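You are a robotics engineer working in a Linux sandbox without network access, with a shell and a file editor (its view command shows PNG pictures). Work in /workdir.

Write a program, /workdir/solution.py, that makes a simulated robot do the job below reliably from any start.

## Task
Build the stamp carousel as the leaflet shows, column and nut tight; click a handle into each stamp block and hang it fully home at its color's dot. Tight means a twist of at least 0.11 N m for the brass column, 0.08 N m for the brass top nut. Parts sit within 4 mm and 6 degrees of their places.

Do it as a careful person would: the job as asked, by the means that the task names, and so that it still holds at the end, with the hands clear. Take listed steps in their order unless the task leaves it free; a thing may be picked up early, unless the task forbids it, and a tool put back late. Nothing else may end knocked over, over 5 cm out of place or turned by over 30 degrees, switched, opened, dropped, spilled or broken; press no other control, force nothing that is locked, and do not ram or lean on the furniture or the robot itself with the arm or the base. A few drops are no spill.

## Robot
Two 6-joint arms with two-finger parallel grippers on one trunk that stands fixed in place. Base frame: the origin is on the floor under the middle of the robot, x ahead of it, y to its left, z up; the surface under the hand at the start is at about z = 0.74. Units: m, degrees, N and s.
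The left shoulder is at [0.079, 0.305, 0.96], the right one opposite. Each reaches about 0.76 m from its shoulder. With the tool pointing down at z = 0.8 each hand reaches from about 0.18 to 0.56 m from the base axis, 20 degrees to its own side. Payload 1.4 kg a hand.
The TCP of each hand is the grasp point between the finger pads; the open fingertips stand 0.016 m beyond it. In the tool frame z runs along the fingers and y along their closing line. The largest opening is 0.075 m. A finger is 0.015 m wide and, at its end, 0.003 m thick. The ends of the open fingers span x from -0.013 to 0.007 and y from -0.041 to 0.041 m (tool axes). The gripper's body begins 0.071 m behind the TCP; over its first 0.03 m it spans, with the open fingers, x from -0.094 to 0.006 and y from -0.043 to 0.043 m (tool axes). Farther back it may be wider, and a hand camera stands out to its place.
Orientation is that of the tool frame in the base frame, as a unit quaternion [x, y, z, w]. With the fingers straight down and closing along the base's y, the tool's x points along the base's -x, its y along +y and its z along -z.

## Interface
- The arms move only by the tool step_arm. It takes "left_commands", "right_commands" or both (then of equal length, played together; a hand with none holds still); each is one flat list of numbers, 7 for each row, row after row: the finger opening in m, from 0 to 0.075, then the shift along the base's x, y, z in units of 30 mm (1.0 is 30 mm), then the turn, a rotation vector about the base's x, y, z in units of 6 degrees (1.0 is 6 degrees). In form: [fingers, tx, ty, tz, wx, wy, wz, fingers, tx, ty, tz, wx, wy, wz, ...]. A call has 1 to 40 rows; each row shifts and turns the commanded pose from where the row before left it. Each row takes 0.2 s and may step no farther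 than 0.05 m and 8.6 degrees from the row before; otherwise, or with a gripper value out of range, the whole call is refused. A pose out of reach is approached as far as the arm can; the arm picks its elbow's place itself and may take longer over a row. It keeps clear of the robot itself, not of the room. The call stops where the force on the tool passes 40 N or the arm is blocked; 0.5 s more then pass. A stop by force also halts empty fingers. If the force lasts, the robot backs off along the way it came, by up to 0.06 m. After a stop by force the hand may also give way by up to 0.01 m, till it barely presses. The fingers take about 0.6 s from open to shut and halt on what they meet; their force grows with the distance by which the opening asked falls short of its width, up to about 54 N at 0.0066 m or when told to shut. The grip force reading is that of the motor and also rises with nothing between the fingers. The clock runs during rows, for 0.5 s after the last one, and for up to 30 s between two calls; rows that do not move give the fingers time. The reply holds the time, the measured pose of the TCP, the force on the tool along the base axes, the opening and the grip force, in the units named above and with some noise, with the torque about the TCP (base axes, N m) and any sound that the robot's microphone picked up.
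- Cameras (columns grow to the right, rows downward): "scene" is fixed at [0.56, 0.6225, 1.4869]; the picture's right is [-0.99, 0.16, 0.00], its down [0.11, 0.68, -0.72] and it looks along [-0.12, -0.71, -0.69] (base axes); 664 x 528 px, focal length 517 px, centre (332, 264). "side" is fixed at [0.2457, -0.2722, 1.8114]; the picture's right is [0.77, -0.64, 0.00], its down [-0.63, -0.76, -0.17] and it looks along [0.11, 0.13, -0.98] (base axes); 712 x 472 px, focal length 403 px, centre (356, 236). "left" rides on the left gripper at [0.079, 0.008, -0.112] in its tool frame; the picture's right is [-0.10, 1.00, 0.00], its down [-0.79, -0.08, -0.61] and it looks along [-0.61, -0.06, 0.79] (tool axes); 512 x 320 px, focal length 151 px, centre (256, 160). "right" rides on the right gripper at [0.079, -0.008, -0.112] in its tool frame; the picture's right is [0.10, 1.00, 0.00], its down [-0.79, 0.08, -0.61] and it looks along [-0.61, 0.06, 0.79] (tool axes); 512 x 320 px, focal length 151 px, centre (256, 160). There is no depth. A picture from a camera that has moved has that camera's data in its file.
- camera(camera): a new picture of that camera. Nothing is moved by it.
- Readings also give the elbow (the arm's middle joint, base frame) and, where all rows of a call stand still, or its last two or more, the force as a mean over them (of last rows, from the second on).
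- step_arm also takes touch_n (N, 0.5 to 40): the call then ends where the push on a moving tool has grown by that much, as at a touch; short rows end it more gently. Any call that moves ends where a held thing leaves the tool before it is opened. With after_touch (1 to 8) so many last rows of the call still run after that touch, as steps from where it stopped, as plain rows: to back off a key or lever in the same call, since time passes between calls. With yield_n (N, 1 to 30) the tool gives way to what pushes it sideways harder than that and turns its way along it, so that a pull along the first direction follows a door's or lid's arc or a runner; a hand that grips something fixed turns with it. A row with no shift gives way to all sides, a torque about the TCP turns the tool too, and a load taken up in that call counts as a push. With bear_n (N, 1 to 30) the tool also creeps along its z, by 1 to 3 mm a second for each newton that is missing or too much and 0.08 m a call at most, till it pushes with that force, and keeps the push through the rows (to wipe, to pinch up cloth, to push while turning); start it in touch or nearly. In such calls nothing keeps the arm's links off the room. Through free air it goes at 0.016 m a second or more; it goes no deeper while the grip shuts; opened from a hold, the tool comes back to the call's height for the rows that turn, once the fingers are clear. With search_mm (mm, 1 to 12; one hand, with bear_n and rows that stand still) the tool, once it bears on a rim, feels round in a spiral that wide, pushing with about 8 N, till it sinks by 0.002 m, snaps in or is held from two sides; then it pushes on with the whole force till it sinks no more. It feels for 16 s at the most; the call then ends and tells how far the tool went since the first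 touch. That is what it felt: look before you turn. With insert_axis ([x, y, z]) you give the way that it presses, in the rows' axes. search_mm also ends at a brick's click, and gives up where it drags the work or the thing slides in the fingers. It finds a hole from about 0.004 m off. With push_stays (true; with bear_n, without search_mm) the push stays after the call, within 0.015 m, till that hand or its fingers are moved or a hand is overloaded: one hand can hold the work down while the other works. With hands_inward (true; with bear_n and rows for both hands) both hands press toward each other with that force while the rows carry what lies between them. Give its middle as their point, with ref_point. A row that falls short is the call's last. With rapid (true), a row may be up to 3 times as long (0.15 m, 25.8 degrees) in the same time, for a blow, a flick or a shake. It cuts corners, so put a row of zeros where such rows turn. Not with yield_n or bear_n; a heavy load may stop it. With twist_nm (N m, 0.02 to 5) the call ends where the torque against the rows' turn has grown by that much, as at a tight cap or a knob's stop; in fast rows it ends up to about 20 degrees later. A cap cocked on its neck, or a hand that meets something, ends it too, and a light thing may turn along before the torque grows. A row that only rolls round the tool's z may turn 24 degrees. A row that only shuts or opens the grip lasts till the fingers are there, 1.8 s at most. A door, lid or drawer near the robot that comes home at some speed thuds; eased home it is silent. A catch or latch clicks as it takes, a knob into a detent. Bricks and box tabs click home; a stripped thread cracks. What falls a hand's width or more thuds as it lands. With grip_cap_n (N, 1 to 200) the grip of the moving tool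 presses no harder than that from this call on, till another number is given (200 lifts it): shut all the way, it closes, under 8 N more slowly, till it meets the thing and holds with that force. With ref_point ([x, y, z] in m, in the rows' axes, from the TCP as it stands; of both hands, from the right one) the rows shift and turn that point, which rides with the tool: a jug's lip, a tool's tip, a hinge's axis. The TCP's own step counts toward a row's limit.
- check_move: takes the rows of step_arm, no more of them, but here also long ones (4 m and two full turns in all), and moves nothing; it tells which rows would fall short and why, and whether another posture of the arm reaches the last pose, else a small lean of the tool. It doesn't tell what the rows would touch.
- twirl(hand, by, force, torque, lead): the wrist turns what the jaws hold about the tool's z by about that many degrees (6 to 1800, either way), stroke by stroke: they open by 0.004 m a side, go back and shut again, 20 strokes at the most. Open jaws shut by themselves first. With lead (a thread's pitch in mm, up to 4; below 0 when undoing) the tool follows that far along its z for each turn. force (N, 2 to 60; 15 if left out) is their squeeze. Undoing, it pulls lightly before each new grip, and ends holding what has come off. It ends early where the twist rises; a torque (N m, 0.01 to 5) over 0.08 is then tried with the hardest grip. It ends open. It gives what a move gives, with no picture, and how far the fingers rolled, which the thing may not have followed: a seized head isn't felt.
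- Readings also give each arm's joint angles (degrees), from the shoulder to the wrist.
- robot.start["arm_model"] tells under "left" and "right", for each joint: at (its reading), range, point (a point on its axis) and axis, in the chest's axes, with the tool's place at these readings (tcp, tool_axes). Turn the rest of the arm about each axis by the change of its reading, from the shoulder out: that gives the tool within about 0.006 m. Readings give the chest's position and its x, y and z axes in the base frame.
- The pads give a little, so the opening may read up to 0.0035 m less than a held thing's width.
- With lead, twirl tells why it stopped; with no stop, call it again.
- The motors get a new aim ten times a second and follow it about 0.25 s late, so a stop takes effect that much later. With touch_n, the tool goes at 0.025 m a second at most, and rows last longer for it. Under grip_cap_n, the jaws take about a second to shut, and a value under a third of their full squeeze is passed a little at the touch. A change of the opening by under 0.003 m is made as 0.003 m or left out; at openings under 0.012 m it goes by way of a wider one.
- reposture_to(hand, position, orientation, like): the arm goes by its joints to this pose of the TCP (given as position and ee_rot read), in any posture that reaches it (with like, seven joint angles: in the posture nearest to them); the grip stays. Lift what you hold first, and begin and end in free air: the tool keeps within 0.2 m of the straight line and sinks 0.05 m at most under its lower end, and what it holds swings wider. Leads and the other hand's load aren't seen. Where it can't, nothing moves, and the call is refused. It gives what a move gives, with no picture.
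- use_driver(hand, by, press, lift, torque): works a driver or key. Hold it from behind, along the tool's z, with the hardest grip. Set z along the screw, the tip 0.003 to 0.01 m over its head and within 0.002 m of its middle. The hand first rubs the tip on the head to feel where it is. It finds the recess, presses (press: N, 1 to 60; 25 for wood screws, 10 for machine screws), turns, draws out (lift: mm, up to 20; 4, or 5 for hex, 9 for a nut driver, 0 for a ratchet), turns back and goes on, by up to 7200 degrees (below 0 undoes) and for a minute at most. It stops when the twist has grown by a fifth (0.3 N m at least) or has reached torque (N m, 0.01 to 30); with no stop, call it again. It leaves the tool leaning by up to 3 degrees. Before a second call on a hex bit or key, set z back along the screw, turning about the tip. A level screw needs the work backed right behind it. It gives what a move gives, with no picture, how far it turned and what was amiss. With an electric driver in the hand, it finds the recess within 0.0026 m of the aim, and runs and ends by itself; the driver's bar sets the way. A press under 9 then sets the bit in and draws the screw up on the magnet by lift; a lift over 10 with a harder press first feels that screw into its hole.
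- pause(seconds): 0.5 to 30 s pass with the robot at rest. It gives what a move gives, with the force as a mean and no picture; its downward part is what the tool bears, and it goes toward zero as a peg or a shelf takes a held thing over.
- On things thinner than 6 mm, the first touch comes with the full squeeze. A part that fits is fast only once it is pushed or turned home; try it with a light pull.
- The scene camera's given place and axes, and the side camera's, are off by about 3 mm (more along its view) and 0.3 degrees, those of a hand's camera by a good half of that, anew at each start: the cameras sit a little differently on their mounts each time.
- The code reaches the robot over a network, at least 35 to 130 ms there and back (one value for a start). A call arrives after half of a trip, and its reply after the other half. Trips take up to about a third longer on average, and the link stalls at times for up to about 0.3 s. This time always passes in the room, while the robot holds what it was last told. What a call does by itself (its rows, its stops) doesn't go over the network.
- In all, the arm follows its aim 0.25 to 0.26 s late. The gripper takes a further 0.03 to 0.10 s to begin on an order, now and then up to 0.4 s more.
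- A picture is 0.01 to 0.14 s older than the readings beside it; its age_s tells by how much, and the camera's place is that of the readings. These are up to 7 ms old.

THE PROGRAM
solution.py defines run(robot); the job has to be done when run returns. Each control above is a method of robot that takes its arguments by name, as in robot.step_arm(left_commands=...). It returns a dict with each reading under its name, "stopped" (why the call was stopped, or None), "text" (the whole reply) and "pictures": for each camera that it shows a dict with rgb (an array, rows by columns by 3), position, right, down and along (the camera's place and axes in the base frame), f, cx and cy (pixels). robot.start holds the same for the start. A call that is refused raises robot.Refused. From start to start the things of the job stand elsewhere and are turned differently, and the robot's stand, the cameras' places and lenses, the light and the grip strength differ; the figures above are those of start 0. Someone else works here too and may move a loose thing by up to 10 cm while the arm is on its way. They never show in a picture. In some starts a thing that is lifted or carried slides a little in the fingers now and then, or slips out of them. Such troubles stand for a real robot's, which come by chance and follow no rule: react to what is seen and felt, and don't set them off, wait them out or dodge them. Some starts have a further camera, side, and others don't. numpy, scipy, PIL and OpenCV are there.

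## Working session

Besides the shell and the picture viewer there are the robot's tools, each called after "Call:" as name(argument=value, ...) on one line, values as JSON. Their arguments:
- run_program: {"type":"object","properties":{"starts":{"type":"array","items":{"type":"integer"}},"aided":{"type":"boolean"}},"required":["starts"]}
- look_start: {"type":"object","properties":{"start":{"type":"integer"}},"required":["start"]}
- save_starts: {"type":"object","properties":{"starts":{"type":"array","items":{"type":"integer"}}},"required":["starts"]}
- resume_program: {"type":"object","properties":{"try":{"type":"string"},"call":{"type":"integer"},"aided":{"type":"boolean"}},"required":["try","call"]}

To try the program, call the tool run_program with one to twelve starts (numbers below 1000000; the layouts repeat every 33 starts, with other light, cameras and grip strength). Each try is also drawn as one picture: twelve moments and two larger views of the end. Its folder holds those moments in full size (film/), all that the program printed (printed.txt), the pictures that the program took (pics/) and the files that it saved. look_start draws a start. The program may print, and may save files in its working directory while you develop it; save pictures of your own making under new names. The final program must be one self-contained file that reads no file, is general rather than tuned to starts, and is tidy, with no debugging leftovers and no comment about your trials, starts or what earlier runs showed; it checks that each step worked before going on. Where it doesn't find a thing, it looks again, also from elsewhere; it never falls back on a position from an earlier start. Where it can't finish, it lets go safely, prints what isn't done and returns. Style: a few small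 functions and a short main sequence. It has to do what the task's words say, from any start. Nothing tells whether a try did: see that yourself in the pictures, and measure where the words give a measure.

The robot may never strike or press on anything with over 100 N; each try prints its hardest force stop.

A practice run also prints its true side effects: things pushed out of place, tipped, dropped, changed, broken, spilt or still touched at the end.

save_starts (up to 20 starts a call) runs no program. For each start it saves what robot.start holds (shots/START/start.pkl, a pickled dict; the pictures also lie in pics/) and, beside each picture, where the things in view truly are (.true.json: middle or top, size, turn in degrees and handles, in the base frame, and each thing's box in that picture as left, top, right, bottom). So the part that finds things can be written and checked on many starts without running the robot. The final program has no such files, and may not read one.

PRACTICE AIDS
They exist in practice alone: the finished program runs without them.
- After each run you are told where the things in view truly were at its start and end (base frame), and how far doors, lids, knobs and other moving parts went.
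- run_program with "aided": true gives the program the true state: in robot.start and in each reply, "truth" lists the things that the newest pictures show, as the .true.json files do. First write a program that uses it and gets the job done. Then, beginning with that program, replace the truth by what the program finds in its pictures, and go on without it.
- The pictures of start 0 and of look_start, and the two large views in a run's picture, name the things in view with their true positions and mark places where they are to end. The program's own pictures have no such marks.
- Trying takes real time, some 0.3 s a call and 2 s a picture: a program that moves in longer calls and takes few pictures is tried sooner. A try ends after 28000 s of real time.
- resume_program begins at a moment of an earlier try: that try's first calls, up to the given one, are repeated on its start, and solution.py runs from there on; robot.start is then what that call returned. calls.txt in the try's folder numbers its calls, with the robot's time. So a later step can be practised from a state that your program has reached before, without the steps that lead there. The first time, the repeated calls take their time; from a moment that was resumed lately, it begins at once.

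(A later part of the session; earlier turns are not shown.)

```bash
cd /workdir; cat src/00_geometry.py src/20_arm.py src/30_shapes.py
```

```text
"""Builds the stamp carousel with two arms.

The hands' true poses come from matching the table's wood grain in the hand cameras against the
scene camera.  Parts are found by colour and measured by fitting their turned outlines to edges.
Poses are 4 x 4 matrices; a part's z runs up its axis from its bottom.
"""
from functools import lru_cache, partial
from itertools import product

import cv2
import numpy as np
from scipy.spatial import ConvexHull, cKDTree
from scipy.spatial.transform import Rotation

TABLE = 0.74
UP = np.array([0.0, 0.0, 1.0])
DOWN = np.diag([-1.0, 1.0, -1.0])
OPEN = 0.075
RANDOM = np.random.default_rng(0)


class Trouble(Exception):
    """A step did not work out."""


# ---------------------------------------------------------------- geometry

def unit(v):
    return v / (np.linalg.norm(v, axis=-1, keepdims=True) + 1e-12)


def norm(v):
    return np.linalg.norm(v, axis=-1)


def turn(rotvec):
    return Rotation.from_rotvec(rotvec).as_matrix()


def rotvec(matrix):
    return Rotation.from_matrix(matrix[..., :3, :3]).as_rotvec()


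def level(degrees):
    """Horizontal unit vectors with these bearings."""
    radians = np.radians(degrees)
    return np.stack([np.cos(radians), np.sin(radians), 0 * radians], -1)


def circle(count):
    return level(np.arange(count) * 360 / count)


def bearing(v):
    return np.degrees(np.arctan2(v[..., 1], v[..., 0]))


def angle(a, b):
    return np.degrees(np.arccos(np.clip((unit(a) * unit(b)).sum(-1), -1, 1)))


def swing(a, b):
    """The shortest rotation that takes direction a to direction b."""
    return turn(unit(np.cross(a, b + 1e-9)) * np.radians(angle(a, b))[..., None])


def attitude(yaw, lean=0.0, toward=0.0):
    """Tool axes: fingers down, turned by yaw, then leant so that they point toward a bearing."""
    return turn(np.radians(lean) * level(toward - 90)) @ turn(np.radians(yaw) * UP) @ DOWN


def frame(place=(0, 0, 0), axes=np.eye(3)):
    pose = np.zeros(np.broadcast_shapes(np.shape(place)[:-1], axes.shape[:-2]) + (4, 4))
    pose[..., :3, :3], pose[..., :3, 3], pose[..., 3, 3] = axes, place, 1
    return pose


def spot(pose, height=0.0):
    """The point at a height along a pose's z."""
    return pose[..., :3, 3] + height * axis(pose)


def axis(pose):
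    return pose[..., :3, 2]


def spin(degrees):
    """Turns about z."""
    return frame(axes=turn(np.multiply.outer(np.radians(degrees), UP)))


def pitch(degrees):
    """Turns about y."""
    return frame(axes=turn(np.multiply.outer(np.radians(degrees), [0, 1, 0])))


def inverse(pose):
    return np.linalg.inv(pose)


def carry(pose, points):
    """Points given in a pose's axes, as seen from outside."""
    return points @ np.swapaxes(pose[..., :3, :3], -1, -2) + pose[..., None, :3, 3]


def nudged(pose, change, pivot=0.0):
    """A pose shifted by change[:3] and turned by change[3:] about a point of its axis."""
    axes = turn(change[..., 3:]) @ pose[..., :3, :3]
    return frame(spot(pose, pivot) + change[..., :3] - pivot * axes[..., 2], axes)


def difference(goal, pose):
    """The change that takes a pose to the goal."""
    return np.concatenate([spot(goal) - spot(pose), rotvec(goal @ inverse(pose))], -1)


def at_height(p, z):
    return p * [1, 1, 0] + UP * z


# ---------------------------------------------------------------- pictures

COLOURS = ['red', 'orange', 'yellow', 'green', 'blue', 'purple']

# Log ratios to the table's wood: spread of red/green and green/blue, then (brightness, red/green, green/blue)
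# from shade to glare.
PALETTE = {
    'wood': [(.02, .03), (-1.1, -.13, -.27), (-.77, -.05, -.16), (-.54, -.02, -.08), (-.1, 0, 0), (.3, -.04, -.07)],
    'cork': [(.02, .03), (-.8, .02, -.09), (-.5, .04, -.02), (-.05, .06, .08), (.2, .04, .06)],
    'dark': [(.04, .045), (-1.4, -.32, -.46), (-.7, -.2, -.29), (0, -.14, -.18)],
    'walnut': [(.055, .05), (-1.55, -.33, -.53), (-1.3, -.12, -.41), (-1.05, .02, -.28), (-.8, .1, -.18),
               (-.55, .11, -.13), (-.25, .03, -.14)],
    'brass': [(.045, .09), (-.9, .09, .06), (-.57, .11, .24), (-.2, .06, .31), (.2, -.02, .16), (.45, -.07, .04)],
    'red': [(.1, .05), (-1.1, .35, -.38), (-.8, .48, -.31), (-.55, .58, -.22), (-.3, .63, -.2), (0, .33, -.17)],
    'orange': [(.06, .1), (-1.0, .2, -.22), (-.75, .35, -.03), (-.55, .39, .13), (-.1, .34, .24), (.15, .22, .07)],
    'yellow': [(.03, .1), (-1.0, 0, -.08), (-.68, .05, .23), (-.3, .06, .45), (0, .05, .54), (.2, .03, .36)],
    'green': [(.08, .06), (-1.05, -.48, -.05), (-.55, -.54, .13), (-.25, -.57, .2), (0, -.36, .08)],
    'blue': [(.06, .05), (-1.05, -.44, -.6), (-.27, -.47, -.58), (0, -.3, -.44)],
    'purple': [(.06, .08), (-.9, .12, -.63), (-.23, .19, -.66), (0, .07, -.45)]}


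class View:
    """A picture with the pose of its camera, and each material's share in each pixel."""

    def __init__(self, picture):
        self.eye = np.array(picture['position'], float)
        self.axes = turn(rotvec(np.array([picture['right'], picture['down'], picture['along']], float).T))
        self.f = picture['f']
        self.centre = np.array([picture['cx'], picture['cy']]) - 0.5
        log = np.log(picture['rgb'].astype(np.float32) + 4)
        self.tones = np.dstack([log[..., :2] - log[..., 1:], log.mean(2)])
        self.wood = wood_pixels(self.tones)
        self.shares = material_shares(self.tones, self.wood)
        self.clear = np.ones(log.shape[:2], np.float32)

    def project(self, points):
        d = (points - self.eye) @ self.axes
        return self.centre + self.f * d[..., :2] / np.maximum(d[..., 2:], 1e-4)

    def cover(self, mask, corners):
        """Zeroes a mask where a convex solid shows."""
        if ((corners - self.eye) @ self.axes[:, 2]).min() > 0.01:
            cv2.fillConvexPoly(mask, cv2.convexHull(np.int32(self.project(corners) * 8)), 0, shift=3)

    def share(self, material, pixels):
        return lookup(self.shares[material], pixels) / 255


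def hit(eye, rays, z=TABLE):
    return eye + rays * (z - eye[..., 2:]) / np.minimum(rays[..., 2:], -1e-6)


def lookup(image, pixels, outside=0.0):
    """Bilinear samples of an image at pixels given as (..., 2)."""
    flat = np.clip(pixels, -99, 9999).astype(np.float32).reshape(-1, 2)
    padded = np.concatenate([flat, np.zeros((256 - len(flat) % 256, 2), np.float32)]).reshape(-1, 256, 2)
    found = cv2.remap(image, padded, None, cv2.INTER_LINEAR, borderValue=[outside] * 4)
    return found.reshape((-1,) + image.shape[2:])[:len(flat)].reshape(pixels.shape[:-1] + image.shape[2:])


def blur(image, sigma):
    return cv2.GaussianBlur(image, (0, 0), sigma)


def wood_pixels(tones):
    """The mask of bare table, known by the picture's main brownish tint."""
    tint = blur(tones[..., :2], 0.8)
    likely = (tint[..., 0] > 0.04) & (tint[..., 0] < 0.32) & (tint[..., 1] > 0.08) & (tint[..., 1] < 0.5)
    middle = np.median(tint[likely], axis=0) if likely.any() else np.array([0.14, 0.18])
    near = np.all(np.abs(tint - middle) < [0.07, 0.13], axis=-1).astype(np.uint8)
    return cv2.erode(cv2.medianBlur(near, 3), np.ones((5, 5)))


def material_shares(tones, wood):
    lit = tones[wood > 0] if wood.any() else tones.reshape(-1, 3)
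    lit = np.median(lit[lit[:, 2] >= np.median(lit[:, 2])], axis=0)
    red, green, bright = np.moveaxis(blur(tones, 0.6) - lit, -1, 0)
    odds = {}
    for material, (spread, *nodes) in PALETTE.items():
        levels, reds, greens = np.array(nodes).T
        miss = (((red - np.interp(bright, levels, reds)) / spread[0]) ** 2
                + ((green - np.interp(bright, levels, greens)) / spread[1]) ** 2
                + ((bright - np.clip(bright, levels[0], levels[-1])) / 0.15) ** 2)
        odds[material] = np.float32((1 + miss / 8) ** -5 / np.prod(spread))
    total = sum(odds.values()) + 1.0
    return {material: np.uint8(255 * value / total) for material, value in odds.items()}


# ---------------------------------------------------------------- moving an arm

SLACK = np.radians([[0.2, 0.25, 0.42, 0.24, 0.35, 0.3], [0, 0.04, 0, 0, 0, 0]])     # half dead band, and more per N m
STIFFNESS = np.array([80.0, 80.0, 80.0, 10.0, 10.0, 10.0])      # N m per radian


def eased(count):
    """Shares of a way for rows that start and end gently."""
    speeds = np.minimum(np.minimum(np.arange(count), np.arange(count)[::-1]) + 1, 4)
    return np.cumsum(speeds) / speeds.sum()


def body_gap(tools):
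    """How far fingertips, camera, gripper and wrist stay from where the robot keeps them off its plate and shoulders."""
    points = carry(tools, np.array([[0, 0, 0.01], [0.09, 0, -0.12], [-0.09, 0, -0.07], [-0.044, 0, -0.2]]))
    plate = norm(np.maximum(points[..., ::2] - [0.14, 0.84], 0)) - 0.06
    shoulders = norm(np.maximum(np.abs(np.abs(points) - [0.06, 0.3, 0.5]) - [0, 0, 0.5], 0)) - 0.08
    return np.min([plate, shoulders, points[..., 0] - 0.05], (0, -1))


class Arm:
    """Moves one hand by its true pose, making up for the joints' friction and give."""

    def __init__(self, rig, name):
        self.rig, self.name = rig, name
        self.sign = 1 if name == 'left' else -1
        self.chain = Chain(rig.robot.start['arm_model'][name], np.array(rig.robot.start['chest position']))
        self.side = np.zeros(6)         # where the motors' aim stands within the dead bands
        self.push = np.zeros(3)         # the force that the hand is to exert
        self.fix = np.eye(4)            # what the model missed in the last picture, in tool axes
        self.opening = OPEN
        self.load = self.hold = None        # the part in the hand, and how it is held
        self.mishaps = []       # poses at which something went wrong
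        self.home = frame([0.22, 0.35 * self.sign, 0.95], attitude(0))
        self.read(rig.robot.start)

    @property
    def other(self):
        return self.rig.arms[self.sign > 0]

    def read(self, reply):
        q = np.radians(reply[self.name + '_joint angles'])[JOINTS]
        p, R, points, axes = self.chain.frames(q)
        read = Rotation.from_quat(reply[self.name + '_ee_rot']).as_matrix()
        J = np.r_[15 * np.cross(axes, p - points).T, axes.T, np.eye(6)]
        miss = np.r_[15 * (reply[self.name + '_position'] - p), rotvec(read @ R.T), np.zeros(6)]
        self.q = q + np.linalg.lstsq(J, miss, rcond=None)[0]        # both readings are rounded
        self.width = reply[self.name + '_grip_width']
        self.force = np.array(reply[self.name + '_ft_force'])
        self.torque = np.array(reply[self.name + '_ft_torque'])

    def pose(self, q=None):
        return self.rig.calibration.pose(self, self.q if q is None else q) @ self.fix

    def parked(self):
        return norm(spot(self.pose()) - spot(self.home)) < 0.03

    def links(self, tool):
        return self.chain.solve(frame(-self.rig.calibration.base(self)) @ tool @ inverse(self.fix))

    def joints(self, tool):
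        """Motor angles that bring the hand truly to a pose."""
        q = links = self.links(tool)
        if np.isnan(links).any():
            raise Trouble(f'the {self.name} hand cannot reach {np.round(spot(tool), 3)}')
        for _ in range(2):
            q = links - self.rig.calibration.bend(self, q)
        return q

    def room(self, tools):
        """How many degrees the joints stay from their limits, from a straight elbow and from the body at these poses."""
        links = self.links(tools)
        q = links - self.rig.calibration.bend(self, WORKING)
        room = np.minimum(q - self.chain.limits[0], self.chain.limits[1] - q).min(-1)
        elbow = np.degrees(np.minimum(links, self.chain.solve(tools))[..., 2])
        return np.nan_to_num(np.min([np.degrees(room), (elbow - 22) / 2.5, 500 * body_gap(tools)], 0), nan=-90)

    def straight(self, goal, step=0.02):
        """Motor angles along a straight line to a pose."""
        start, turns = self.pose(), np.degrees(np.abs(self.joints(goal) - self.q)) / [2, 1.5, 2, 3, 4, 5]
        change = difference(goal, start)
        return [self.joints(nudged(start, change * share)) for share in eased(int(max(norm(change[:3]) / step, *turns)) + 2)]

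    def slack(self, q):
        return SLACK[0] + SLACK[1] * np.abs(self.chain.load(q))

    def aim(self, q):
        """The commanded pose that holds the arm at q against friction and the push."""
        p, _, points, axes = self.chain.frames(q)
        return self.chain.pose(q + self.side * self.slack(q) + np.cross(axes, p - points) @ self.push / STIFFNESS)

    def rows(self, path, push=None):
        """Rows of step_arm for a path of motor angles, along which the push changes evenly."""
        rows, before, aim = [], self.q, self.aim(self.q)
        for q, force in zip(path, np.linspace(self.push, self.push if push is None else push, len(path) + 1)[1:]):
            self.side, self.push = np.clip(self.side + (q - before) / np.radians(0.12), -1, 1), force
            change = difference(self.aim(q), aim)
            shift, twist = change[:3], np.degrees(change[3:])
            count = int(max(norm(shift) / 0.049, norm(twist) / 8.5)) + 1
            rows += [[self.opening, *(shift / 0.03 / count), *(twist / 6 / count)]] * count
            before, aim = q, nudged(aim, change)
        return rows

    def play(self, rows, **options):
        """Runs rows; returns why they were stopped, or None."""
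        for first in range(0, len(rows), 40):
            commands = [float(x) for x in np.ravel(rows[first:first + 40])]
            reply = self.rig.call('step_arm', **{self.name + '_commands': commands}, **options)
            if reply['stopped'] or 'out of reach' in reply['text']:
                self.side = np.zeros(6)
                return reply['stopped'] or 'out of reach'
        return None

    def follow(self, path, push=None):
        stopped = self.play(self.rows(path, push))
        if stopped:
            raise Trouble(f'the {self.name} arm stopped: {stopped}')
        self.side = np.clip(self.side + (path[-1] - self.q) / self.slack(self.q), -1, 1)

    def line(self, goal, step=0.02):
        self.follow(self.straight(goal, step))

    def press(self, push):
        """Changes the force that the hand exerts, staying where it is."""
        if norm(push - self.push):
            self.follow([self.q] * (int(norm(push - self.push) / 2) + 1), push)

    def settle(self, goal, within, tip, along):
        """Nudges a point of the hand until it is that near its goal across a direction, and within 2 mm along it.
        Returns False where something is in the way."""
        asked, target = np.zeros(3), carry(goal, tip[None])[0]
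        start = carry(self.pose(), tip[None])[0]
        for count in range(10):
            at = carry(self.pose(), tip[None])[0]
            if norm(asked - (at - start)) > 0.025 or norm(self.force + self.push) > 15:
                self.line(frame(at - start - asked) @ self.pose())
                return norm(target - at) < 0.007
            _, _, points, axes = self.chain.frames(self.q)
            moves, miss, across = np.cross(axes, at - points), target - at, np.eye(3) - np.outer(along, along)
            if norm(miss) > 0.006 or norm(difference(goal, self.pose())[3:]) > np.radians(2.5 + count / 4):
                asked += miss
                self.line(goal, 0.005)
                continue
            if abs(miss @ along) > 0.002 * (1 + count / 8):
                steps = [np.linalg.pinv(moves.T * np.isin(range(6), (big, 3, 4)), 0.1) @ miss for big in (1, 2)]
                step = min(steps, key=lambda step: norm(step @ moves - miss) + 0.05 * norm(step))
            elif norm(across @ miss) > within * (1 + count / 8):
                step = np.linalg.pinv(across @ moves.T * np.isin(range(6), (3, 4)), 0.3) @ miss     # the wrist sticks least
            else:
                break
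            asked += step @ moves
            self.follow([self.q + step / 2, self.q + step])
        return True

    def grip(self, opening, force=200):
        self.opening = opening
        self.play([[opening, 0, 0, 0, 0, 0, 0]], grip_cap_n=force)

    def look(self):
        """A picture of the hand's camera with its true pose."""
        view = View(self.rig.robot.camera(camera=self.name)['pictures'][self.name])
        change = self.rig.calibration.place_hand(self, view)
        model = self.rig.calibration.pose(self, self.q)
        self.fix = np.eye(4) if change is None else inverse(model) @ nudged(model, change)
        return self.rig.mask_hands(view)


class Rig:
    """The robot with its two arms and their calibration, and what it knows of the table and the parts."""

    def __init__(self, robot):
        self.robot = robot
        self.arms = self.left, self.right = Arm(self, 'left'), Arm(self, 'right')
        self.calibration = Calibration({arm.name: arm.chain for arm in self.arms})
        self.table = self.builder = self.site = None
        self.parts, self.heard = [], ''
        self.stock = ['foot', 'column', 'wheel', 'nut'] + [f'{colour} block' for colour in COLOURS] + ['handle'] * 6

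    def call(self, control, **arguments):
        try:
            reply = getattr(self.robot, control)(**arguments)
        except self.robot.Refused as refusal:
            raise Trouble(f'{control} was refused: {refusal}')
        for arm in self.arms:
            arm.read(reply)
        self.heard += ' '.join(line for line in reply['text'].split('\n') if line.startswith('heard'))
        return reply

    def mask_hands(self, view):
        for arm in self.arms:
            for piece in hand(arm.width).pieces:
                view.cover(view.clear, carry(arm.pose(), piece))
        view.clear = cv2.erode(view.clear, np.ones((3, 3)))
        return view

    def scene(self):
        view = View(self.robot.camera(camera='scene')['pictures']['scene'])
        if self.calibration.grain is None:
            self.calibration.grain = Grain(view)
        else:
            self.calibration.grain.add(view)
        self.calibration.place_scene(view)
        return self.mask_hands(view)


# ---------------------------------------------------------------- shapes of the parts and the hands

class Shape:
    """A turned solid, in mm.  Its profile runs from the bottom's middle outward and up, as (height, radius);
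    a word in it names the material from there on.  Its rests are the ways that it may lie about, as the
    height of its middle over the table and the tilt of its axis; dots are (material, middle, radius)."""

    def __init__(self, profile, middle, rests, dots=()):
        corners, self.materials = [], []
        for entry in profile:
            if isinstance(entry, str):
                material = entry
            else:
                corners.append(entry)
                self.materials.append(material)
        self.corners, self.middle, self.rests, self.dots = np.array(corners) / 1000, middle / 1000, rests, dots
        self.height, self.radius = self.corners.max(0)
        self.material = self.materials[np.searchsorted(self.corners[:, 0] >= self.middle, True) - 1]
        self.table = self.distances()
        self.surface = self.skin(min(0.008, self.radius / 3))[0]
        self.probes = self.spread_probes()

    def distances(self):
        """Signed distance to the surface, on a grid of millimetres over height and radius."""
        s, r = np.meshgrid(np.arange(-0.04, self.height + 0.04, 0.001), np.arange(0, self.radius + 0.04, 0.001))
        grid, sides = np.dstack([s, r])[:, :, None] - self.corners[:-1], np.diff(self.corners, axis=0)
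        share = np.clip((grid * sides).sum(-1) / (sides ** 2).sum(-1), 0, 1)
        distance = norm(grid - share[..., None] * sides).min(-1)
        outline = np.float32(self.corners * 1000)
        inside = [cv2.pointPolygonTest(outline, (a * 1000, b * 1000 + 0.01), False) > 0 for a, b in zip(s.flat, r.flat)]
        return np.where(np.reshape(inside, s.shape), -distance, distance).astype(np.float32)

    def gap(self, local):
        """Distance from points in the shape's own axes to its surface, up to 4 cm."""
        cells = np.stack([local[..., 2] + 0.04, norm(local[..., :2])], -1) * 1000
        return lookup(self.table, cells, 0.04)

    def skin(self, spacing):
        """Points on the surface with their normals and materials."""
        points, normals, materials = [], [], []
        for a, b, material in zip(self.corners, self.corners[1:], self.materials):
            count = int(norm(b - a) / spacing) + 1
            for s, r in a + np.outer((np.arange(count) + 0.5) / count, b - a):
                around = circle(int(2 * np.pi * r / spacing) + 3)
                points.append(around * r + UP * s)
                normals.append(unit(around * (b - a)[0] - UP * (b - a)[1]))
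                materials += [material] * len(around)
        return np.vstack(points), np.vstack(normals), np.array(materials)

    def spread_probes(self):
        """Points just under the surface by material, and points just off it with their normals."""
        points, normals, materials = self.skin(0.003)
        inside = [(material, middle + circle(3) * radius / 3, 0.25) for material, middle, radius in self.dots]
        for material in sorted(set(materials) - {'dark'} | {self.material}):
            importance = 1.0 if material == self.material else 0.25
            pick = RANDOM.permutation(np.flatnonzero(materials == material))[:int(70 * importance)]
            inside.append((material, points[pick] - 0.002 * normals[pick], importance))
        pick = RANDOM.permutation(np.flatnonzero(self.gap(points + 0.006 * normals) > 0.005))[:140]
        halo, normals = points[pick] + 0.006 * normals[pick], normals[pick]
        if self.radius > 0.05:
            halo, normals = circle(30) * (self.radius + 0.012), np.zeros((30, 3))
        return inside, halo, normals

    def edges(self, eye):
        """Points of the outline as seen from an eye in the shape's own axes: place, tangent, outward, material."""
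        found, sides = [], unit(np.diff(self.corners, axis=0))
        spacing = max(0.0015, self.radius / 12)
        for a, b, (ds, dr), material in zip(self.corners, self.corners[1:], sides, self.materials):
            count = int(norm(b - a) / spacing)
            for s, r in a + np.outer((np.arange(count) + 0.5) / max(count, 1), b - a):
                graze = (r * ds + dr * (eye[2] - s)) / (ds * norm(eye[:2]) + 1e-9)
                if abs(graze) < 1:
                    for out in level(bearing(eye) + np.degrees(np.arccos(graze)) * np.array([1, -1])):
                        found.append((out * r + UP * s, out * dr + UP * ds, out * ds - UP * dr, material))
        for i, (s, r) in enumerate(self.corners[1:-1]):
            for out in circle(int(2 * np.pi * r / spacing) + 1):
                point, normals = out * r + UP * s, [out * ds - UP * dr for ds, dr in sides[i:i + 2]]
                facing = [normal @ (eye - point) > 0 for normal in normals]
                if facing[0] != facing[1]:
                    found.append((point, np.cross(UP, out), sum(normals), self.materials[i + facing[1]]))
                elif facing[0] and self.materials[i] != self.materials[i + 1]:
                    found.append((point, np.cross(UP, out), out * sides[i, 1] + UP * sides[i, 0], self.materials[i]))
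        for material, middle, radius in self.dots:
            found += [(middle + out * radius, np.cross(UP, out), out, material) for out in circle(20)]
        points, tangents, outward, materials = map(np.array, zip(*found))
        rays = points[:, None] + unit(eye - points)[:, None] * np.geomspace(0.002, 0.13, 70)[:, None]
        seen = self.gap(rays).min(1) > -0.0005
        return points[seen], tangents[seen], outward[seen], materials[seen]

    def hulls(self):
        """Convex pieces that make up the solid."""
        rings = [circle(16) * r + UP * s for s, r in self.corners]
        return [np.vstack(pair) for pair in zip(rings, rings[1:])]


def block(colour):
    return ['dark', (0, 0), (0, 17), colour, (2.5, 17), (2.5, 19), (20, 19), (21, 18), 'dark']


def handle(tip):
    grip = [(13, 8), (16, 5), (37.5, 5), (38.5, 11.3), (45, 12.3), (52, 11.8), (57, 8.5), (59, 4), (59, 0)]
    return ['brass', (tip + 9, 8), 'walnut'] + [(tip + height, radius) for height, radius in grip]


SLOT = {colour: -60 * i for i, colour in enumerate(COLOURS)}       # bearings on the wheel
SHAPES = {
    'foot': Shape(['dark', (0, 0), (0, 62), (5, 62), (7, 59), (18, 19), (20, 17), (20, 3.6), (30, 3.6), (30, 0)], 6, [(6, 0)]),
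    'wheel': Shape(['dark', (0, 0), (0, 76), (4, 76), (4, 13), (22, 13), (22, 4.3), (12, 4.3), (12, 0)], 3, [(3, 0)],
                   [(colour, level(SLOT[colour]) * 0.0313 + UP * 0.0043, 0.0077) for colour in COLOURS]),
    **{f'{colour} stamp': Shape(block(colour) + handle(12), 11, [(11, 0), (17.5, 97)]) for colour in COLOURS},
    **{f'{colour} block': Shape(block(colour) + [(21, 4), (12, 4), (12, 0)], 11, [(11, 0), (19, 90)]) for colour in COLOURS},
    'column': Shape(['brass', (0, 0), (0, 15), (3, 15), (12, 9), (76, 8.5), (81, 12.5), (84, 12.5), (84, 4), (108, 4),
                     (108, 2.7), (117, 2.7), (117, 0)], 42, [(14, 91.5), (42, 0)]),
    'nut': Shape(['brass', (0, 0), (0, 9), (4, 9), (7, 13), (18, 13), (22, 7.5), (24, 0)], 12, [(12, 0), (13, 90)]),
    'handle': Shape(['walnut', (0, 0), (0, 3.6), 'brass', (8.5, 3.8)] + handle(0), 47,
                    [(12.3, 90), (36, 45), (52, 0), (12.3, 82), (12, 180), (12.3, 101), (27.3, 90)]),
    'knob': Shape(['walnut', (49.5, 0)] + handle(12)[-7:], 59, [])}


class Part:
    """A part with its pose: on the table, in a hand, or built into the carousel."""

    def __init__(self, kind, pose):
        self.kind, self.shape, self.mount = kind, SHAPES[kind], pose
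        self.holder, self.score, self.turned = None, 1.0, 0.0
        self.built = self.sure = False      # let go of in the carousel, and seen to be right there
        self.missed = False     # a hand went for it in vain

    @property
    def pose(self):
        return self.holder.pose() @ self.mount if self.holder else self.mount

    @pose.setter
    def pose(self, pose):
        self.mount = inverse(self.holder.pose()) @ pose if self.holder else pose

    @property
    def middle(self):
        return spot(self.pose, self.shape.middle)

    @property
    def surface(self):
        return carry(self.pose, self.shape.surface)

    def pass_to(self, arm):
        """Notes that a hand, or none, holds the part from now on."""
        pose = self.pose
        if self.holder:
            self.holder.load = None
        if arm:
            arm.load = self
        self.holder = arm
        self.pose = pose


def slab(*levels):
    """Corners of a convex piece of the hand, from levels (z, least x, most x, least y, most y) in mm."""
    return np.array([[x, y, z] for z, *box in levels for x in box[:2] for y in box[2:]]) / 1000


FINGER = [slab((17.5, -12, 4, 0, 3), (-2, -29, 5, 0, 9)),
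          slab((-2, -29, 5, 0, 9), (-25, -55, 5, 0, 17), (-55, -85, 5, 0, 26), (-66, -85, 6, 0, 29))]
BODY = [slab((-61, -94, 6, -43, 43), (-85, -94, 6, -43, 43)),
        slab((-85, -75, -13, -31, 31), (-200, -75, -13, -31, 31))]
CAMERA_AND_WRIST = [slab((-106, 0, 99, -25, 25), (-135, 0, 99, -25, 25)),
                    slab((-130, -90, 0, -45, 45), (-275, -90, 0, -45, 45))]
PAD = np.array([-0.004, 0.0, 0.008])        # the middle of the finger pads


class Hand:
    """The solid of a hand in its tool axes."""

    def __init__(self, opening):
        self.pieces = [(piece + [0, opening / 2, 0]) * [1, side, 1] for piece in FINGER for side in (1, -1)] + BODY
        hulls = [ConvexHull(piece) for piece in self.pieces + CAMERA_AND_WRIST]
        self.planes = [np.unique(hull.equations.round(5), axis=0) for hull in hulls]
        edges = [pair for hull in hulls for pair in hull.points[hull.simplices[:, :2]]]
        self.corners = np.vstack([hull.points for hull in hulls])
        points = [np.linspace(a, b, int(norm(b - a) / 0.012) + 2) for a, b in edges] + [self.corners]
        self.surface = np.unique(np.vstack(points).round(4), axis=0)

    def gap(self, local):
        """Roughly the distance from points to the hand, up to 4 cm."""
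        gaps = np.full(local.shape[:-1], 0.04)
        near = (np.abs(local - [0, 0, -0.13]) < [0.14, 0.11, 0.19]).all(-1)
        gaps[near] = np.min([(planes[:, :3] @ local[near].T + planes[:, 3:]).max(0) for planes in self.planes], 0)
        return np.minimum(gaps, 0.04)


@lru_cache(maxsize=None)
def whole_millimetre_hand(millimetres):
    return Hand(millimetres / 1000)


def hand(opening):
    return whole_millimetre_hand(round(opening * 1000))
```

```bash
cd /workdir; cat src/40_vision.py src/50_table.py src/60_plan.py
```

```text
# ---------------------------------------------------------------- finding and measuring parts

GRID, CELL = Grain.grid([0.15, -0.9], [0.95, 0.8])[::2, ::2], 2 * Grain.CELL


def climb(score, size, rounds=5, count=250):
    """The x, in standard deviations of its prior, for which a log likelihood is highest."""
    mean, covariance = np.zeros(size), np.eye(size)
    for _ in range(rounds):
        x = mean + RANDOM.standard_normal((count, size)) @ np.linalg.cholesky(covariance).T * 1.3
        best = x[np.argsort(norm(x) ** 2 / 2 - score(x))[:count // 10]]
        mean, covariance = best.mean(0), np.cov(best.T) + 0.04 * covariance
    return mean


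def blot(view, mask, part):
    for hull in part.shape.hulls():
        view.cover(mask, carry(part.pose, hull))


def sights(views, points, others=()):
    """The best views of some points, each with a mask of what neither hands nor other parts hide, and a weight."""
    found, centre = [], points.mean(0)
    for view in views:
        depth, mask = (centre - view.eye) @ view.axes[:, 2], view.clear.copy()
        rays = points[:, None] + unit(view.eye - points)[:, None] * np.arange(0.006, 0.2, 0.003)[:, None]
        for other in others:
            if norm(other.middle - centre) < 0.3 and other.shape.gap(carry(inverse(other.pose), rays)).min() < 0:
                blot(view, mask, other)
        weight, clear = min(view.f / depth / 800, 1.0), lookup(mask, view.project(points)).mean()
        if depth > 0.03 and clear > 0.02:
            found.append((weight * clear, (view, mask, weight)))
    return [entry for _, entry in sorted(found, key=lambda entry: -entry[0])[:4]]


def sample(part):
    """Some points of a part's surface, clear of its two ends."""
    points = part.shape.surface[np.abs(part.shape.surface[:, 2] / part.shape.height - 0.55) < 0.44]
    return carry(part.pose, points[::len(points) // 60 + 1])


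def agreement(shape, poses, masked):
    """How well the pictures' colours bear out these poses: near 1 for the true one."""
    inside, halo, normals = shape.probes
    total = np.zeros(len(poses))
    for material, points, importance in inside + [(shape.material, halo, -0.6)]:
        points, have, seen = carry(poses, points), 0.0, 0.02
        for view, mask, weight in masked:
            pixels = view.project(points)
            weights = weight * lookup(mask, pixels)
            if importance < 0:
                gaze = unit(spot(poses[0]) - view.eye) @ poses[:, :3, :3]
                weights = weights * np.exp(-(gaze @ normals.T / 0.3) ** 2)
            have, seen = have + (weights * view.share(material, pixels)).mean(1), seen + weights.mean(1)
        total = total + importance * have / seen
    return total / sum(importance for _, _, importance in inside)


def edge_strengths(shape, pose, view, mask):
    """For each point of the outline: how edge-like the picture is across it, and how a change of pose moves it."""
    points, tangents, outward, materials = shape.edges(carry(inverse(pose), view.eye[None])[0])
    points, R = carry(pose, points), pose[:3, :3]
    pixels = view.project(points)
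    slopes = (view.project(points[:, None] + 1e-4 * np.eye(3)) - pixels[:, None]) / 1e-4
    normals = unit(np.einsum('ni,nij->nj', tangents @ R.T, slopes))[:, ::-1] * [1, -1]
    pull = np.einsum('nij,nj->ni', slopes, normals)
    sign = np.sign((pull * (outward @ R.T)).sum(1))[:, None]
    lines = pixels[:, None] + (normals * sign)[:, None] * np.arange(-20, 21)[:, None] / 2
    tones = lookup(blur(view.tones, 0.6), lines) * [2.2, 2.0, 1.0]
    step = norm(tones[:, 5:-3] - tones[:, 3:-5])
    own = np.zeros(lines.shape[:2])
    for material in set(materials):
        own[materials == material] = view.share(material, lines[materials == material])
    own = (own[:, :-2] + own[:, 1:-1] + own[:, 2:]) / 3
    strength = step / (step + 0.2) * (0.25 + own[:, :-6] * (1 - own[:, 6:]))
    seen = lookup(mask, lines[:, 16:25]).min(1) > 0.5
    moves = np.c_[pull, np.cross(points - spot(pose, shape.middle), pull)] * sign
    return np.float32(strength[seen]), moves[seen]


def fit(shape, pose, masked, freedom):
    """Fits a pose to the pictures.  The rows of freedom are its likely shifts and turns about its middle."""
    moved = lambda x: nudged(pose, x @ freedom, shape.middle)
    x = climb(lambda x: 150 * agreement(shape, moved(x), masked), len(freedom), 3, 150)
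    for scale in (0.5, 0.25):
        found = [edge_strengths(shape, moved(x), view, mask) for view, mask, _ in masked]
        if sum(len(strength) for strength, _ in found) < 12:
            return pose, 0.0
        strength, moves = map(np.concatenate, zip(*found))
        likely = np.log(0.06 + strength)

        def score(step):
            across = np.clip(16 + 2 * step * scale @ freedom @ moves.T, 0, 32)
            cells = np.dstack([across, np.broadcast_to(np.arange(len(moves)), across.shape)])
            return 0.5 * lookup(likely, cells).sum(1) + (norm(step) ** 2 - norm(x + step * scale) ** 2) / 2
        x = x + scale * climb(score, len(freedom), 6)
    return moved(x), agreement(shape, moved(x)[None], masked)[0]


def resting(shape, shift=0.003):
    """The freedom of a part that lies or stands on something."""
    tilt = 0.07 if shape is SHAPES['handle'] else 0.005
    return np.diag([shift, shift, 0.0005, tilt, tilt, 0.08])


def material_map(views, grid, material):
    """The share of a material at points, over the views that show them."""
    have, seen = 0.0, 0.1
    for view in views:
        pixels = view.project(grid)
        weights = lookup(view.clear, pixels) * np.clip(view.f / norm(grid - view.eye) / 800, 0, 1)
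        have, seen = have + weights * view.share(material, pixels), seen + weights
    return np.float32(have / seen)


def peaks(shape, views, allowed, height, count):
    """Places where the middle of such a shape may be."""
    grid = GRID + UP * height / 1000
    share, sigma = material_map(views, grid, shape.material), 0.45 * shape.radius / CELL
    blob = (blur(share, sigma) - 0.7 * blur(share, 2.5 * sigma)) * allowed
    tops = (blob == cv2.dilate(blob, np.ones((7, 7)))) & (blob > 0.08)
    return grid[tops][np.argsort(-blob[tops])[:count]]


def unlikely(rig, shape, poses):
    """What speaks against poses in which a part floats over the table and the rack, or sinks into anything."""
    points = carry(poses, shape.surface[::len(shape.surface) // 100 + 1])
    support = np.minimum(points[..., 2] - TABLE, rig.table.rack_gap(points))
    support = support[:, norm(shape.surface[::len(shape.surface) // 100 + 1, :2]) > 0.004].min(1)       # pegs go in holes
    near = [part for part in rig.parts if norm(part.middle - spot(poses[0])) < 0.2]
    overlap = np.max([0 * support] + [-part.shape.gap(carry(inverse(part.pose), points)).min(1) for part in near], 0)
    return 30 * np.maximum(np.abs(support) - 0.003, 0) + 50 * np.maximum(overlap - 0.002, 0)


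def guess(rig, shape, masked, place, rest):
    """The best pose of a shape that rests in a given way near a place, and its merit."""
    long, merit = shape.height > 0.1, lambda poses: agreement(shape, poses, masked) - unlikely(rig, shape, poses)
    count = 500 if shape.dots or long else 150 if rest[1] % 180 else 40
    spread, best = 0.02 if long else 0.003 + shape.radius / 15, (-9.0, None)
    for scale in (1.0, 0.5, 1.0, 1.0) if long else (1.0, 0.5):
        middles = place + RANDOM.normal(0, spread * scale, (count, 3)) * [1, 1, 0]
        poses = frame(middles) @ spin(RANDOM.uniform(0, 360, count)) @ pitch(rest[1]) @ frame(-UP * shape.middle)
        start = poses[merit(poses).argmax()]
        moved = lambda x: nudged(start, x @ np.diag([spread / 2, spread / 2, 0, 0, 0, 0.15])[[0, 1, 5]], shape.middle)
        pose = moved(climb(lambda x: 150 * merit(moved(x)), 3, 3, 50))
        best = max(best, (merit(pose[None])[0], pose), key=lambda entry: entry[0])
        place = spot(best[1], shape.middle)
        if best[0] < 0.12:
            break
    return best


def parts(rig, kind):
    return [part for part in rig.parts if part.kind == kind]


def missing(rig, kind):
    return rig.stock.count(kind) - len(parts(rig, kind))


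def search(rig, kind, views, least):
    """Adds the missing parts of a kind that the pictures bear out so well, and blots them out of the pictures."""
    shape, likely = SHAPES[kind], []
    for rank, rest in enumerate(shape.rests):
        for place in peaks(shape, views, rig.table.top, rest[0], missing(rig, kind) + 3):
            merit, pose = guess(rig, shape, sights(views, place + circle(8) * shape.radius), place, rest)
            likely.append((merit - rank * (0.015 if kind == 'handle' else 0.2), pose))
    for merit, pose in sorted(likely, key=lambda entry: -entry[0]):
        part = Part(kind, pose)
        if merit > 0.1 and missing(rig, kind) and unlikely(rig, shape, pose[None]) < 0.2:
            part.pose, part.score = fit(shape, pose, sights(views, sample(part)), resting(shape))
            if part.score - unlikely(rig, shape, part.pose[None]) > least:
                rig.parts.append(part)
                for view in views:
                    blot(view, view.clear, part)


# ---------------------------------------------------------------- the table, and keeping clear of what is on it

def patches(mask, size):
    """The convex hulls of a mask's large patches that are so many cells wide, the largest first."""
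    wide = cv2.morphologyEx(np.uint8(mask), cv2.MORPH_OPEN, np.ones((size, size)))
    outlines = cv2.findContours(wide, cv2.RETR_EXTERNAL, cv2.CHAIN_APPROX_SIMPLE)[0]
    return [cv2.fillConvexPoly(np.zeros_like(wide), cv2.convexHull(outline), 1)
            for outline in sorted(outlines, key=cv2.contourArea, reverse=True) if cv2.contourArea(outline) > 400]


def distance_map(mask):
    return (cv2.distanceTransform(np.uint8(mask == 0), cv2.DIST_L2, 5) - 0.5) * CELL


def on_map(image, points, outside):
    return lookup(image, ((points[..., :2] - GRID[0, 0, :2]) / CELL)[..., ::-1], outside)


class Table:
    """The table's top, the cork rack on it, and large things that are no parts."""
    RACK = np.array([0.05, 0.0825, 0.015])      # its corner from the middle of its underside

    def __init__(self, views):
        self.bare = blur(material_map(views, GRID, 'wood') + material_map(views, GRID, 'cork'), 1) > 0.62
        self.top = (patches(self.bare, 7) or [np.uint8(self.bare)])[0]
        self.edge, self.clutter = distance_map(1 - self.top), np.ones_like(self.top, np.float32)
        cork = material_map(views, GRID + UP * self.RACK, 'cork') * self.top
        place = GRID.reshape(-1, 3)[blur(cork, 9).argmax()]
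        rim = np.array([[x, y, 0] for x, y in product(np.linspace(-1, 1, 15), repeat=2) if max(abs(x), abs(y)) == 1])
        inner, outer = [np.vstack([rim * (self.RACK + side * far) for far in (0.003, 0.008, 0.02)]) for side in (-1, 1)]
        placed = lambda x: nudged(frame(place), x @ np.diag([0.012, 0.02, 0, 0, 0, 0.5])[[0, 1, 5]])
        contrast = lambda poses: (on_map(cork, carry(poses, inner), 0.0) - on_map(cork, carry(poses, outer), 0.0)).sum(1)
        self.rack = placed(climb(lambda x: 5 * contrast(placed(x)), 3, 8))

    def note_clutter(self, parts):
        covered = (self.top > self.bare) & (self.rack_gap(GRID) > 0.02)
        for part in parts:
            covered &= norm((GRID - part.middle)[..., :2]) > part.shape.radius + 0.025
        self.clutter = distance_map(sum(patches(covered, 13), 0 * self.top))

    def rack_gap(self, points):
        return (np.abs(carry(inverse(self.rack), points)) - self.RACK).max(-1)

    def gap(self, points):
        """How far points stay from the rack and the clutter."""
        return np.minimum(self.rack_gap(points), np.maximum(on_map(self.clutter, points, 1.0), points[..., 2] - TABLE - 0.3))


def others_than(rig, part):
    """Surface points of all parts but one."""
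    return np.vstack([np.zeros((0, 3))] + [other.surface for other in rig.parts if other is not part])


def obstacles(arm):
    """Surface points of all that an arm must not touch on its way."""
    return np.vstack([others_than(arm.rig, arm.load), carry(arm.other.pose(), hand(arm.other.width).surface)])


def clearance(rig, solid, poses, cloud):
    """How far a solid stays from everything at each of these poses.  The flat table may be come nearer to."""
    surface = carry(poses, solid.surface)
    gaps = np.minimum(2.5 * (surface[..., 2] - TABLE), rig.table.gap(surface) if rig.table else 1.0)
    return np.minimum(gaps.min(-1), solid.gap(carry(inverse(poses), cloud)).min(-1, initial=1.0))


def free_room(rig, places, *without):
    """The radius of bare table round some places."""
    room = np.minimum(on_map(rig.table.edge, places, 0.0), rig.table.gap(places))
    for part in rig.parts:
        if part not in without and not part.holder:
            room = np.minimum(room, cKDTree(part.surface[:, :2]).query(places[..., :2])[0])
    return room


def raised(arm, q, degrees):
    """Motor angles with the shoulder drawn back, which lifts the hand and, as far as can be, keeps its lean."""
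    return np.clip(q + np.radians(degrees) * np.array([0, -1, 0, 1, 0, 0]), *(arm.chain.limits + [[0.04], [-0.04]]))


def through(corners):
    """Motor angles for rows that start and end gently and pass the given ones."""
    corners = np.array(corners)
    sizes = np.degrees(np.abs(np.diff(corners, axis=0))) / [4.5, 4.5, 5.5, 7, 7, 8]
    ends = np.r_[0, np.cumsum(sizes.max(1) + 1e-6)]
    along = ends[-1] * eased(int(0.9 * ends[-1]) + 4)
    return np.array([np.interp(along, ends, joint) for joint in corners.T]).T


def path_clearance(arm, path, cloud):
    tools = np.array([arm.pose(q) for q in path])
    gaps = np.minimum(clearance(arm.rig, hand(max(arm.opening, arm.width)), tools, cloud), body_gap(tools) + 0.025)
    if arm.load:
        gaps = np.minimum(gaps, clearance(arm.rig, arm.load.shape, tools @ arm.load.mount, cloud))
    return gaps


def travel(arm, goal):
    """Takes the hand to a pose, over whatever is in the way.  An idle other hand is parked first."""
    if not arm.other.load and not arm.other.parked():
        swing_over(arm.other, arm.other.joints(arm.other.home))
    swing_over(arm, arm.joints(goal))


def swing_over(arm, goal):
    """Moves the motors to a goal along the first of ever wider ways that is free."""
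    cloud, best = obstacles(arm), (-1.0, None)
    wanted = np.clip(0.8 * path_clearance(arm, [arm.q, goal], cloud).min(), 0.001, 0.025)
    backs = [arm.pose() @ frame(-UP * far) for far in (0.06, 0.12)]
    starts = [arm.q] + [arm.joints(back) for back in backs if arm.room(back) > 0]
    for start, (first, second) in product(starts, sorted(product((0, 6, 13, 22, 32), repeat=2), key=sum)):
        path = through([arm.q, start, raised(arm, start, first), raised(arm, goal, second), goal])
        gaps = path_clearance(arm, (path[1:] + path[:-1]) / 2, cloud)
        apart = np.minimum(np.abs(path - arm.q).max(1), np.abs(path - goal).max(1))[1:]
        spare = (gaps - np.interp(np.degrees(apart), [2, 9], [wanted, 0.028])).min()
        best = max(best, (spare, path), key=lambda entry: entry[0])
        if spare > 0:
            break
    if best[0] < -0.02:
        raise Trouble(f'the {arm.name} hand finds no free way')
    arm.follow(best[1])


# ---------------------------------------------------------------- choosing holds

ROLLS = spin(np.arange(0, 360, 15))
BACK = frame(-UP * 0.05)        # from where a hand closes in along its fingers
LIFT = UP * 0.04
FROM_ABOVE, ACROSS = (0, 10, 20, 30, 40, 47, 53, -15, -30), (90, 75, 60, 45, 40, 105, 120, -90, -75, -60, -105, -120, -135)

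# Where parts are held, in mm: from and to which height, how wide they are there, and the tilts of the hand.
KNOB, NECK, FERRULE = (41, 53, 24.6, FROM_ABOVE + ACROSS), (17, 26, 10, ACROSS), (8.5, 13, 16, ACROSS)
STATIONS = {
    'foot': [(22, 30, 7.2, FROM_ABOVE)], 'wheel': [(8, 22, 26, FROM_ABOVE)], 'nut': [(7, 18, 26, FROM_ABOVE + ACROSS)],
    'block': [(6, 20, 38, FROM_ABOVE + ACROSS)], 'column': [(94, 108, 8, FROM_ABOVE), (30, 44, 17.6, ACROSS), (60, 74, 17.2, ACROSS)],
    'handle': [KNOB, NECK, FERRULE], 'stamp': [(53, 65, 24.6, FROM_ABOVE + ACROSS), (6, 20, 38, ACROSS)]}


class Hold:
    """A way to hold a part: its axis lies between the pads, tilted from the fingers' direction."""

    def __init__(self, station, tilt, place, margin):
        low, high, self.width = np.array(station[:3]) / 1000
        self.tilt, self.height, self.opening = tilt, (low + high) / 2, min(self.width + 2 * margin, OPEN)
        self.force = 12 if high - low < 0.006 else 200      # a narrow rim topples under a hard squeeze
        self.mount = frame(place) @ pitch(180 + tilt) @ frame(-UP * self.height)
        x, _, z = carry(self.mount, UP * np.linspace(low, high, 9)[:, None]).T
        depth = np.min([0.0175 - z, 0.004 - x, 0.75 * (x + 0.012) + 0.66 * (0.0175 - z)], 0)
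        self.cost = 6 * (1 - np.clip(depth / 0.006, 0, 1).mean()) + 40 * norm(place - PAD) + 0.008 / margin


@lru_cache(maxsize=None)
def holds(kind):
    """The holds in which the fingers meet nothing of the part but its station, the best first."""
    shape, found = SHAPES[kind], []
    for station in STATIONS[kind.split()[-1]]:
        margins = (0.008, 0.004) if kind == 'handle' else (0.01,)
        for tilt, x, z, margin in product(station[3], (-0.001, -0.004, -0.008), (0.005, 0.008, 0.011, 0.014), margins):
            hold = Hold(station, tilt, np.array([x, 0, z]), margin)
            hold.cost += 1000 * max(0.0035 - shape.gap(carry(inverse(hold.mount), hand(hold.opening).surface)).min(), 0)
            if hand(hold.width + 0.002).gap(carry(hold.mount, shape.surface)).min() > 0:
                found.append(hold)
    found.sort(key=lambda hold: hold.cost)
    return [hold for hold in found if hold.cost < max(6.2, found[0].cost + 2.5)]


class Goal:
    """Poses that a part may take, each at a cost; the way that it comes there from; who may bring it, how tilted."""

    def __init__(self, poses, way=LIFT, costs=0.0, arms=None, tilt=180):
        self.poses, self.way, self.costs, self.arms, self.tilt = poses, way, costs, arms, tilt


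def where(part):
    """The goal of taking a part up from where it is."""
    return Goal(part.pose @ spin(bearing(part.pose[2, :3])) @ ROLLS)


def strain(arm, tools, way):
    """The cost of working at these poses: leaning, near the end of a joint's range, or just as it went wrong before."""
    room = np.min([arm.room(poses) for poses in (tools, tools @ BACK, frame(way) @ tools)], 0)
    lean = angle(axis(tools), -UP)
    askew = angle(-tools[..., :3, 0] * [1, 1, 0], (spot(tools) - arm.chain.root) * [1, 1, 0])
    cramped = (np.maximum(15 - room, 0) / 8) ** 2 + 2.5 * np.maximum(4 - room, 0)
    again = sum((norm(spot(tools) - spot(pose)) < 0.07) & (norm(tools[..., :3, :3] - pose[:3, :3]).max(-1) < 0.5) for pose in arm.mishaps)
    return np.where(room > 0.5, cramped + (lean / 35) ** 2 + (askew / 120) ** 2 + 1.5 * again, np.inf)


def crowding(gap):
    return np.inf if gap < -0.001 else (max(0.009 - gap, 0) / 0.004) ** 2 + 4000 * max(0.0015 - gap, 0)


def cheapest(bounds, extra, limit=np.inf):
    """The least of bounds[i] + extra(i, how much it may be) under a limit, and its i."""
    best = limit, None
    for i in np.argsort(bounds):
        if bounds[i] >= best[0] - 0.2:
            break
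        cost = bounds[i] + extra(i, best[0] - bounds[i])
        if cost < best[0]:
            best = cost, i
    return best if best[1] is not None else (np.inf, None)


def work_clearance(arm, opening, tool, way, cloud):
    poses = np.array([tool, tool @ frame(spot(BACK) / 2), tool @ BACK, frame(way / 2) @ tool, frame(way) @ tool])
    return clearance(arm.rig, hand(opening), poses, cloud[norm(cloud - spot(tool, -0.1)) < 0.27]).min()


def best_tool(arm, mount, opening, goal, cloud, limit=np.inf):
    """The cost and pose of the hand that has a part at its goal in the easiest way."""
    tools = goal.poses @ inverse(mount)
    above = carry(tools, hand(opening).corners)[..., 2].min(-1) > TABLE
    bounds = np.full(len(tools), np.inf)
    if above.any():
        bounds[above] = strain(arm, tools[above], goal.way)
    cost, i = cheapest(bounds + goal.costs, lambda i, _: crowding(work_clearance(arm, opening, tools[i], goal.way, cloud)), limit)
    return cost, None if i is None else tools[i]


def tool_for(arm, part, mount, opening, goal):
    tool = best_tool(arm, mount, opening, goal, others_than(arm.rig, part))[1]
    if tool is None:
        raise Trouble(f'the {arm.name} hand has no room to work with the {part.kind}')
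    return tool


def best_hold(arm, part, goals, choice, limit):
    """The cost and hold with which an arm best has a part at all these goals."""
    choice = [hold for hold in choice if all(abs(hold.tilt) <= goal.tilt for goal in goals)]
    if not choice or any(arm not in (goal.arms or arm.rig.arms) for goal in goals):
        return np.inf, None
    cloud = others_than(arm.rig, part)
    tools = goals[0].poses @ inverse(np.array([hold.mount for hold in choice]))[:, None]
    least = strain(arm, tools, goals[0].way).min(1) + sum(np.min(goal.costs) for goal in goals)

    def extra(i, spare):
        total = -least[i]
        for goal in goals:
            if total < spare:
                total += best_tool(arm, choice[i].mount, choice[i].opening, goal, cloud, spare - total)[0]
        return total
    cost, i = cheapest([hold.cost for hold in choice] + least, extra, limit)
    return cost, None if i is None else choice[i]


def route(rig, part, goal):
    """The cheapest way for a part to its goal: its cost, and the arms with their holds in turn."""
    choice, best = holds(part.kind), (30.0, [])
    for arm in sorted(rig.arms, key=lambda arm: norm(part.middle - arm.chain.root)):
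        cost, hold = best_hold(arm, part, [where(part), goal], choice, best[0])
        if hold:
            best = cost, [(arm, hold)]
    low = [hold for hold in choice if hold.height < 0.4 * part.shape.height and abs(hold.tilt) > 55]
    high = [hold for hold in choice if hold.height > 0.75 * part.shape.height and abs(hold.tilt) < 25]
    for arm in rig.arms if low and high else ():
        first, giving = best_hold(arm, part, [where(part)], low, best[0])
        second, taking = best_hold(arm.other, part, [goal], high, best[0] - first)
        if taking and giving:
            best = first + second, [(arm, giving), (arm.other, taking)]
    return best


def meeting(part, hold):
    """Poses for the hand that holds a part and for the other one to take it over, low above the table."""
    giver, taker, count = part.holder, part.holder.other, 20000
    places = RANDOM.uniform([0.25, -0.3, TABLE + 0.04], [0.6, 0.3, TABLE + 0.22], (count, 3))
    poses = frame(places, Rotation.random(count, random_state=RANDOM).as_matrix()) @ frame(-UP * part.shape.middle)
    gives = poses @ inverse(part.mount)
    takes = poses @ spin(RANDOM.uniform(0, 360, count)) @ inverse(hold.mount)
    risk = 15 * (places[:, 2] - TABLE) + 30 * np.maximum(0.12 - on_map(giver.rig.table.edge, places, 0.0), 0)
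    cloud = others_than(giver.rig, part)
    giving = hand(giver.width + 0.02)

    def extra(i, _):
        room = min(work_clearance(giver, giver.width + 0.02, gives[i], 0 * UP, cloud),
                   work_clearance(taker, hold.opening, takes[i], 0 * UP, cloud),
                   clearance(giver.rig, part.shape, poses[i], cloud))
        between = work_clearance(taker, hold.opening, takes[i], 0 * UP, carry(gives[i], giving.surface))
        return crowding(room / 3) + crowding(between / 1.5)
    i = cheapest(strain(giver, gives, 0 * UP) + strain(taker, takes, 0 * UP) + risk, extra)[1]
    if i is None:
        raise Trouble('the hands find no place to meet')
    return gives[i], takes[i]


def free_places(rig, part, dislike):
    """The goal of resting a part on bare table, at places that are disliked the least."""
    places = GRID[::2, ::2].reshape(-1, 3)
    size = max(part.shape.radius, part.shape.height * 0.7 * (part.shape.rests[0][1] > 0))
    spare = free_room(rig, places, part) - size
    if rig.site is not None and part.kind != 'foot':
        spare = np.minimum(spare, norm(places - rig.site) - SITE_ROOM - 0.01)
    costs = np.where(spare > 0.008, dislike(places) + 40 * np.maximum(0.04 - spare, 0), np.inf)
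    best = np.argsort(costs)[RANDOM.integers(0, 1 + RANDOM.integers(0, 250, 240))]
    makeshift = (np.arange(240) % 4 == 0) * (len(part.shape.rests) > 1)
    height, tilt = np.array(part.shape.rests)[makeshift * 1].T
    poses = frame(places[best] + np.outer(height / 1000, UP)) @ spin(RANDOM.uniform(0, 360, 240)) @ pitch(tilt)
    poses = poses @ ROLLS[RANDOM.integers(0, 24, 240)] @ frame(-UP * part.shape.middle)
    return Goal(poses, costs=costs[best] - min(costs.min(), 99) + 12 * makeshift)


def remoteness(arms, places):
    """How awkward places are for these arms."""
    spans = np.array([norm((places - arm.chain.root)[..., :2]) for arm in arms])
    return (np.maximum(spans - 0.43, 0) ** 2 + np.maximum(0.3 - spans, 0) ** 2).sum(0) / 0.06 ** 2


def detour(rig, part, goal, arms):
    """The cost of getting a part to its goal by way of a place handy for these arms, the route there, and that place."""
    nearer = free_places(rig, part, partial(remoteness, arms))
    (cost, steps), before = route(rig, part, nearer), part.pose
    if not steps:
        return np.inf, [], None
    arm, hold = steps[-1]
    part.pose = tool_for(arm, part, hold.mount, hold.opening, nearer) @ hold.mount
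    onward, nearer, part.pose = route(rig, part, goal)[0], where(part), before
    return cost + onward, steps, nearer
```

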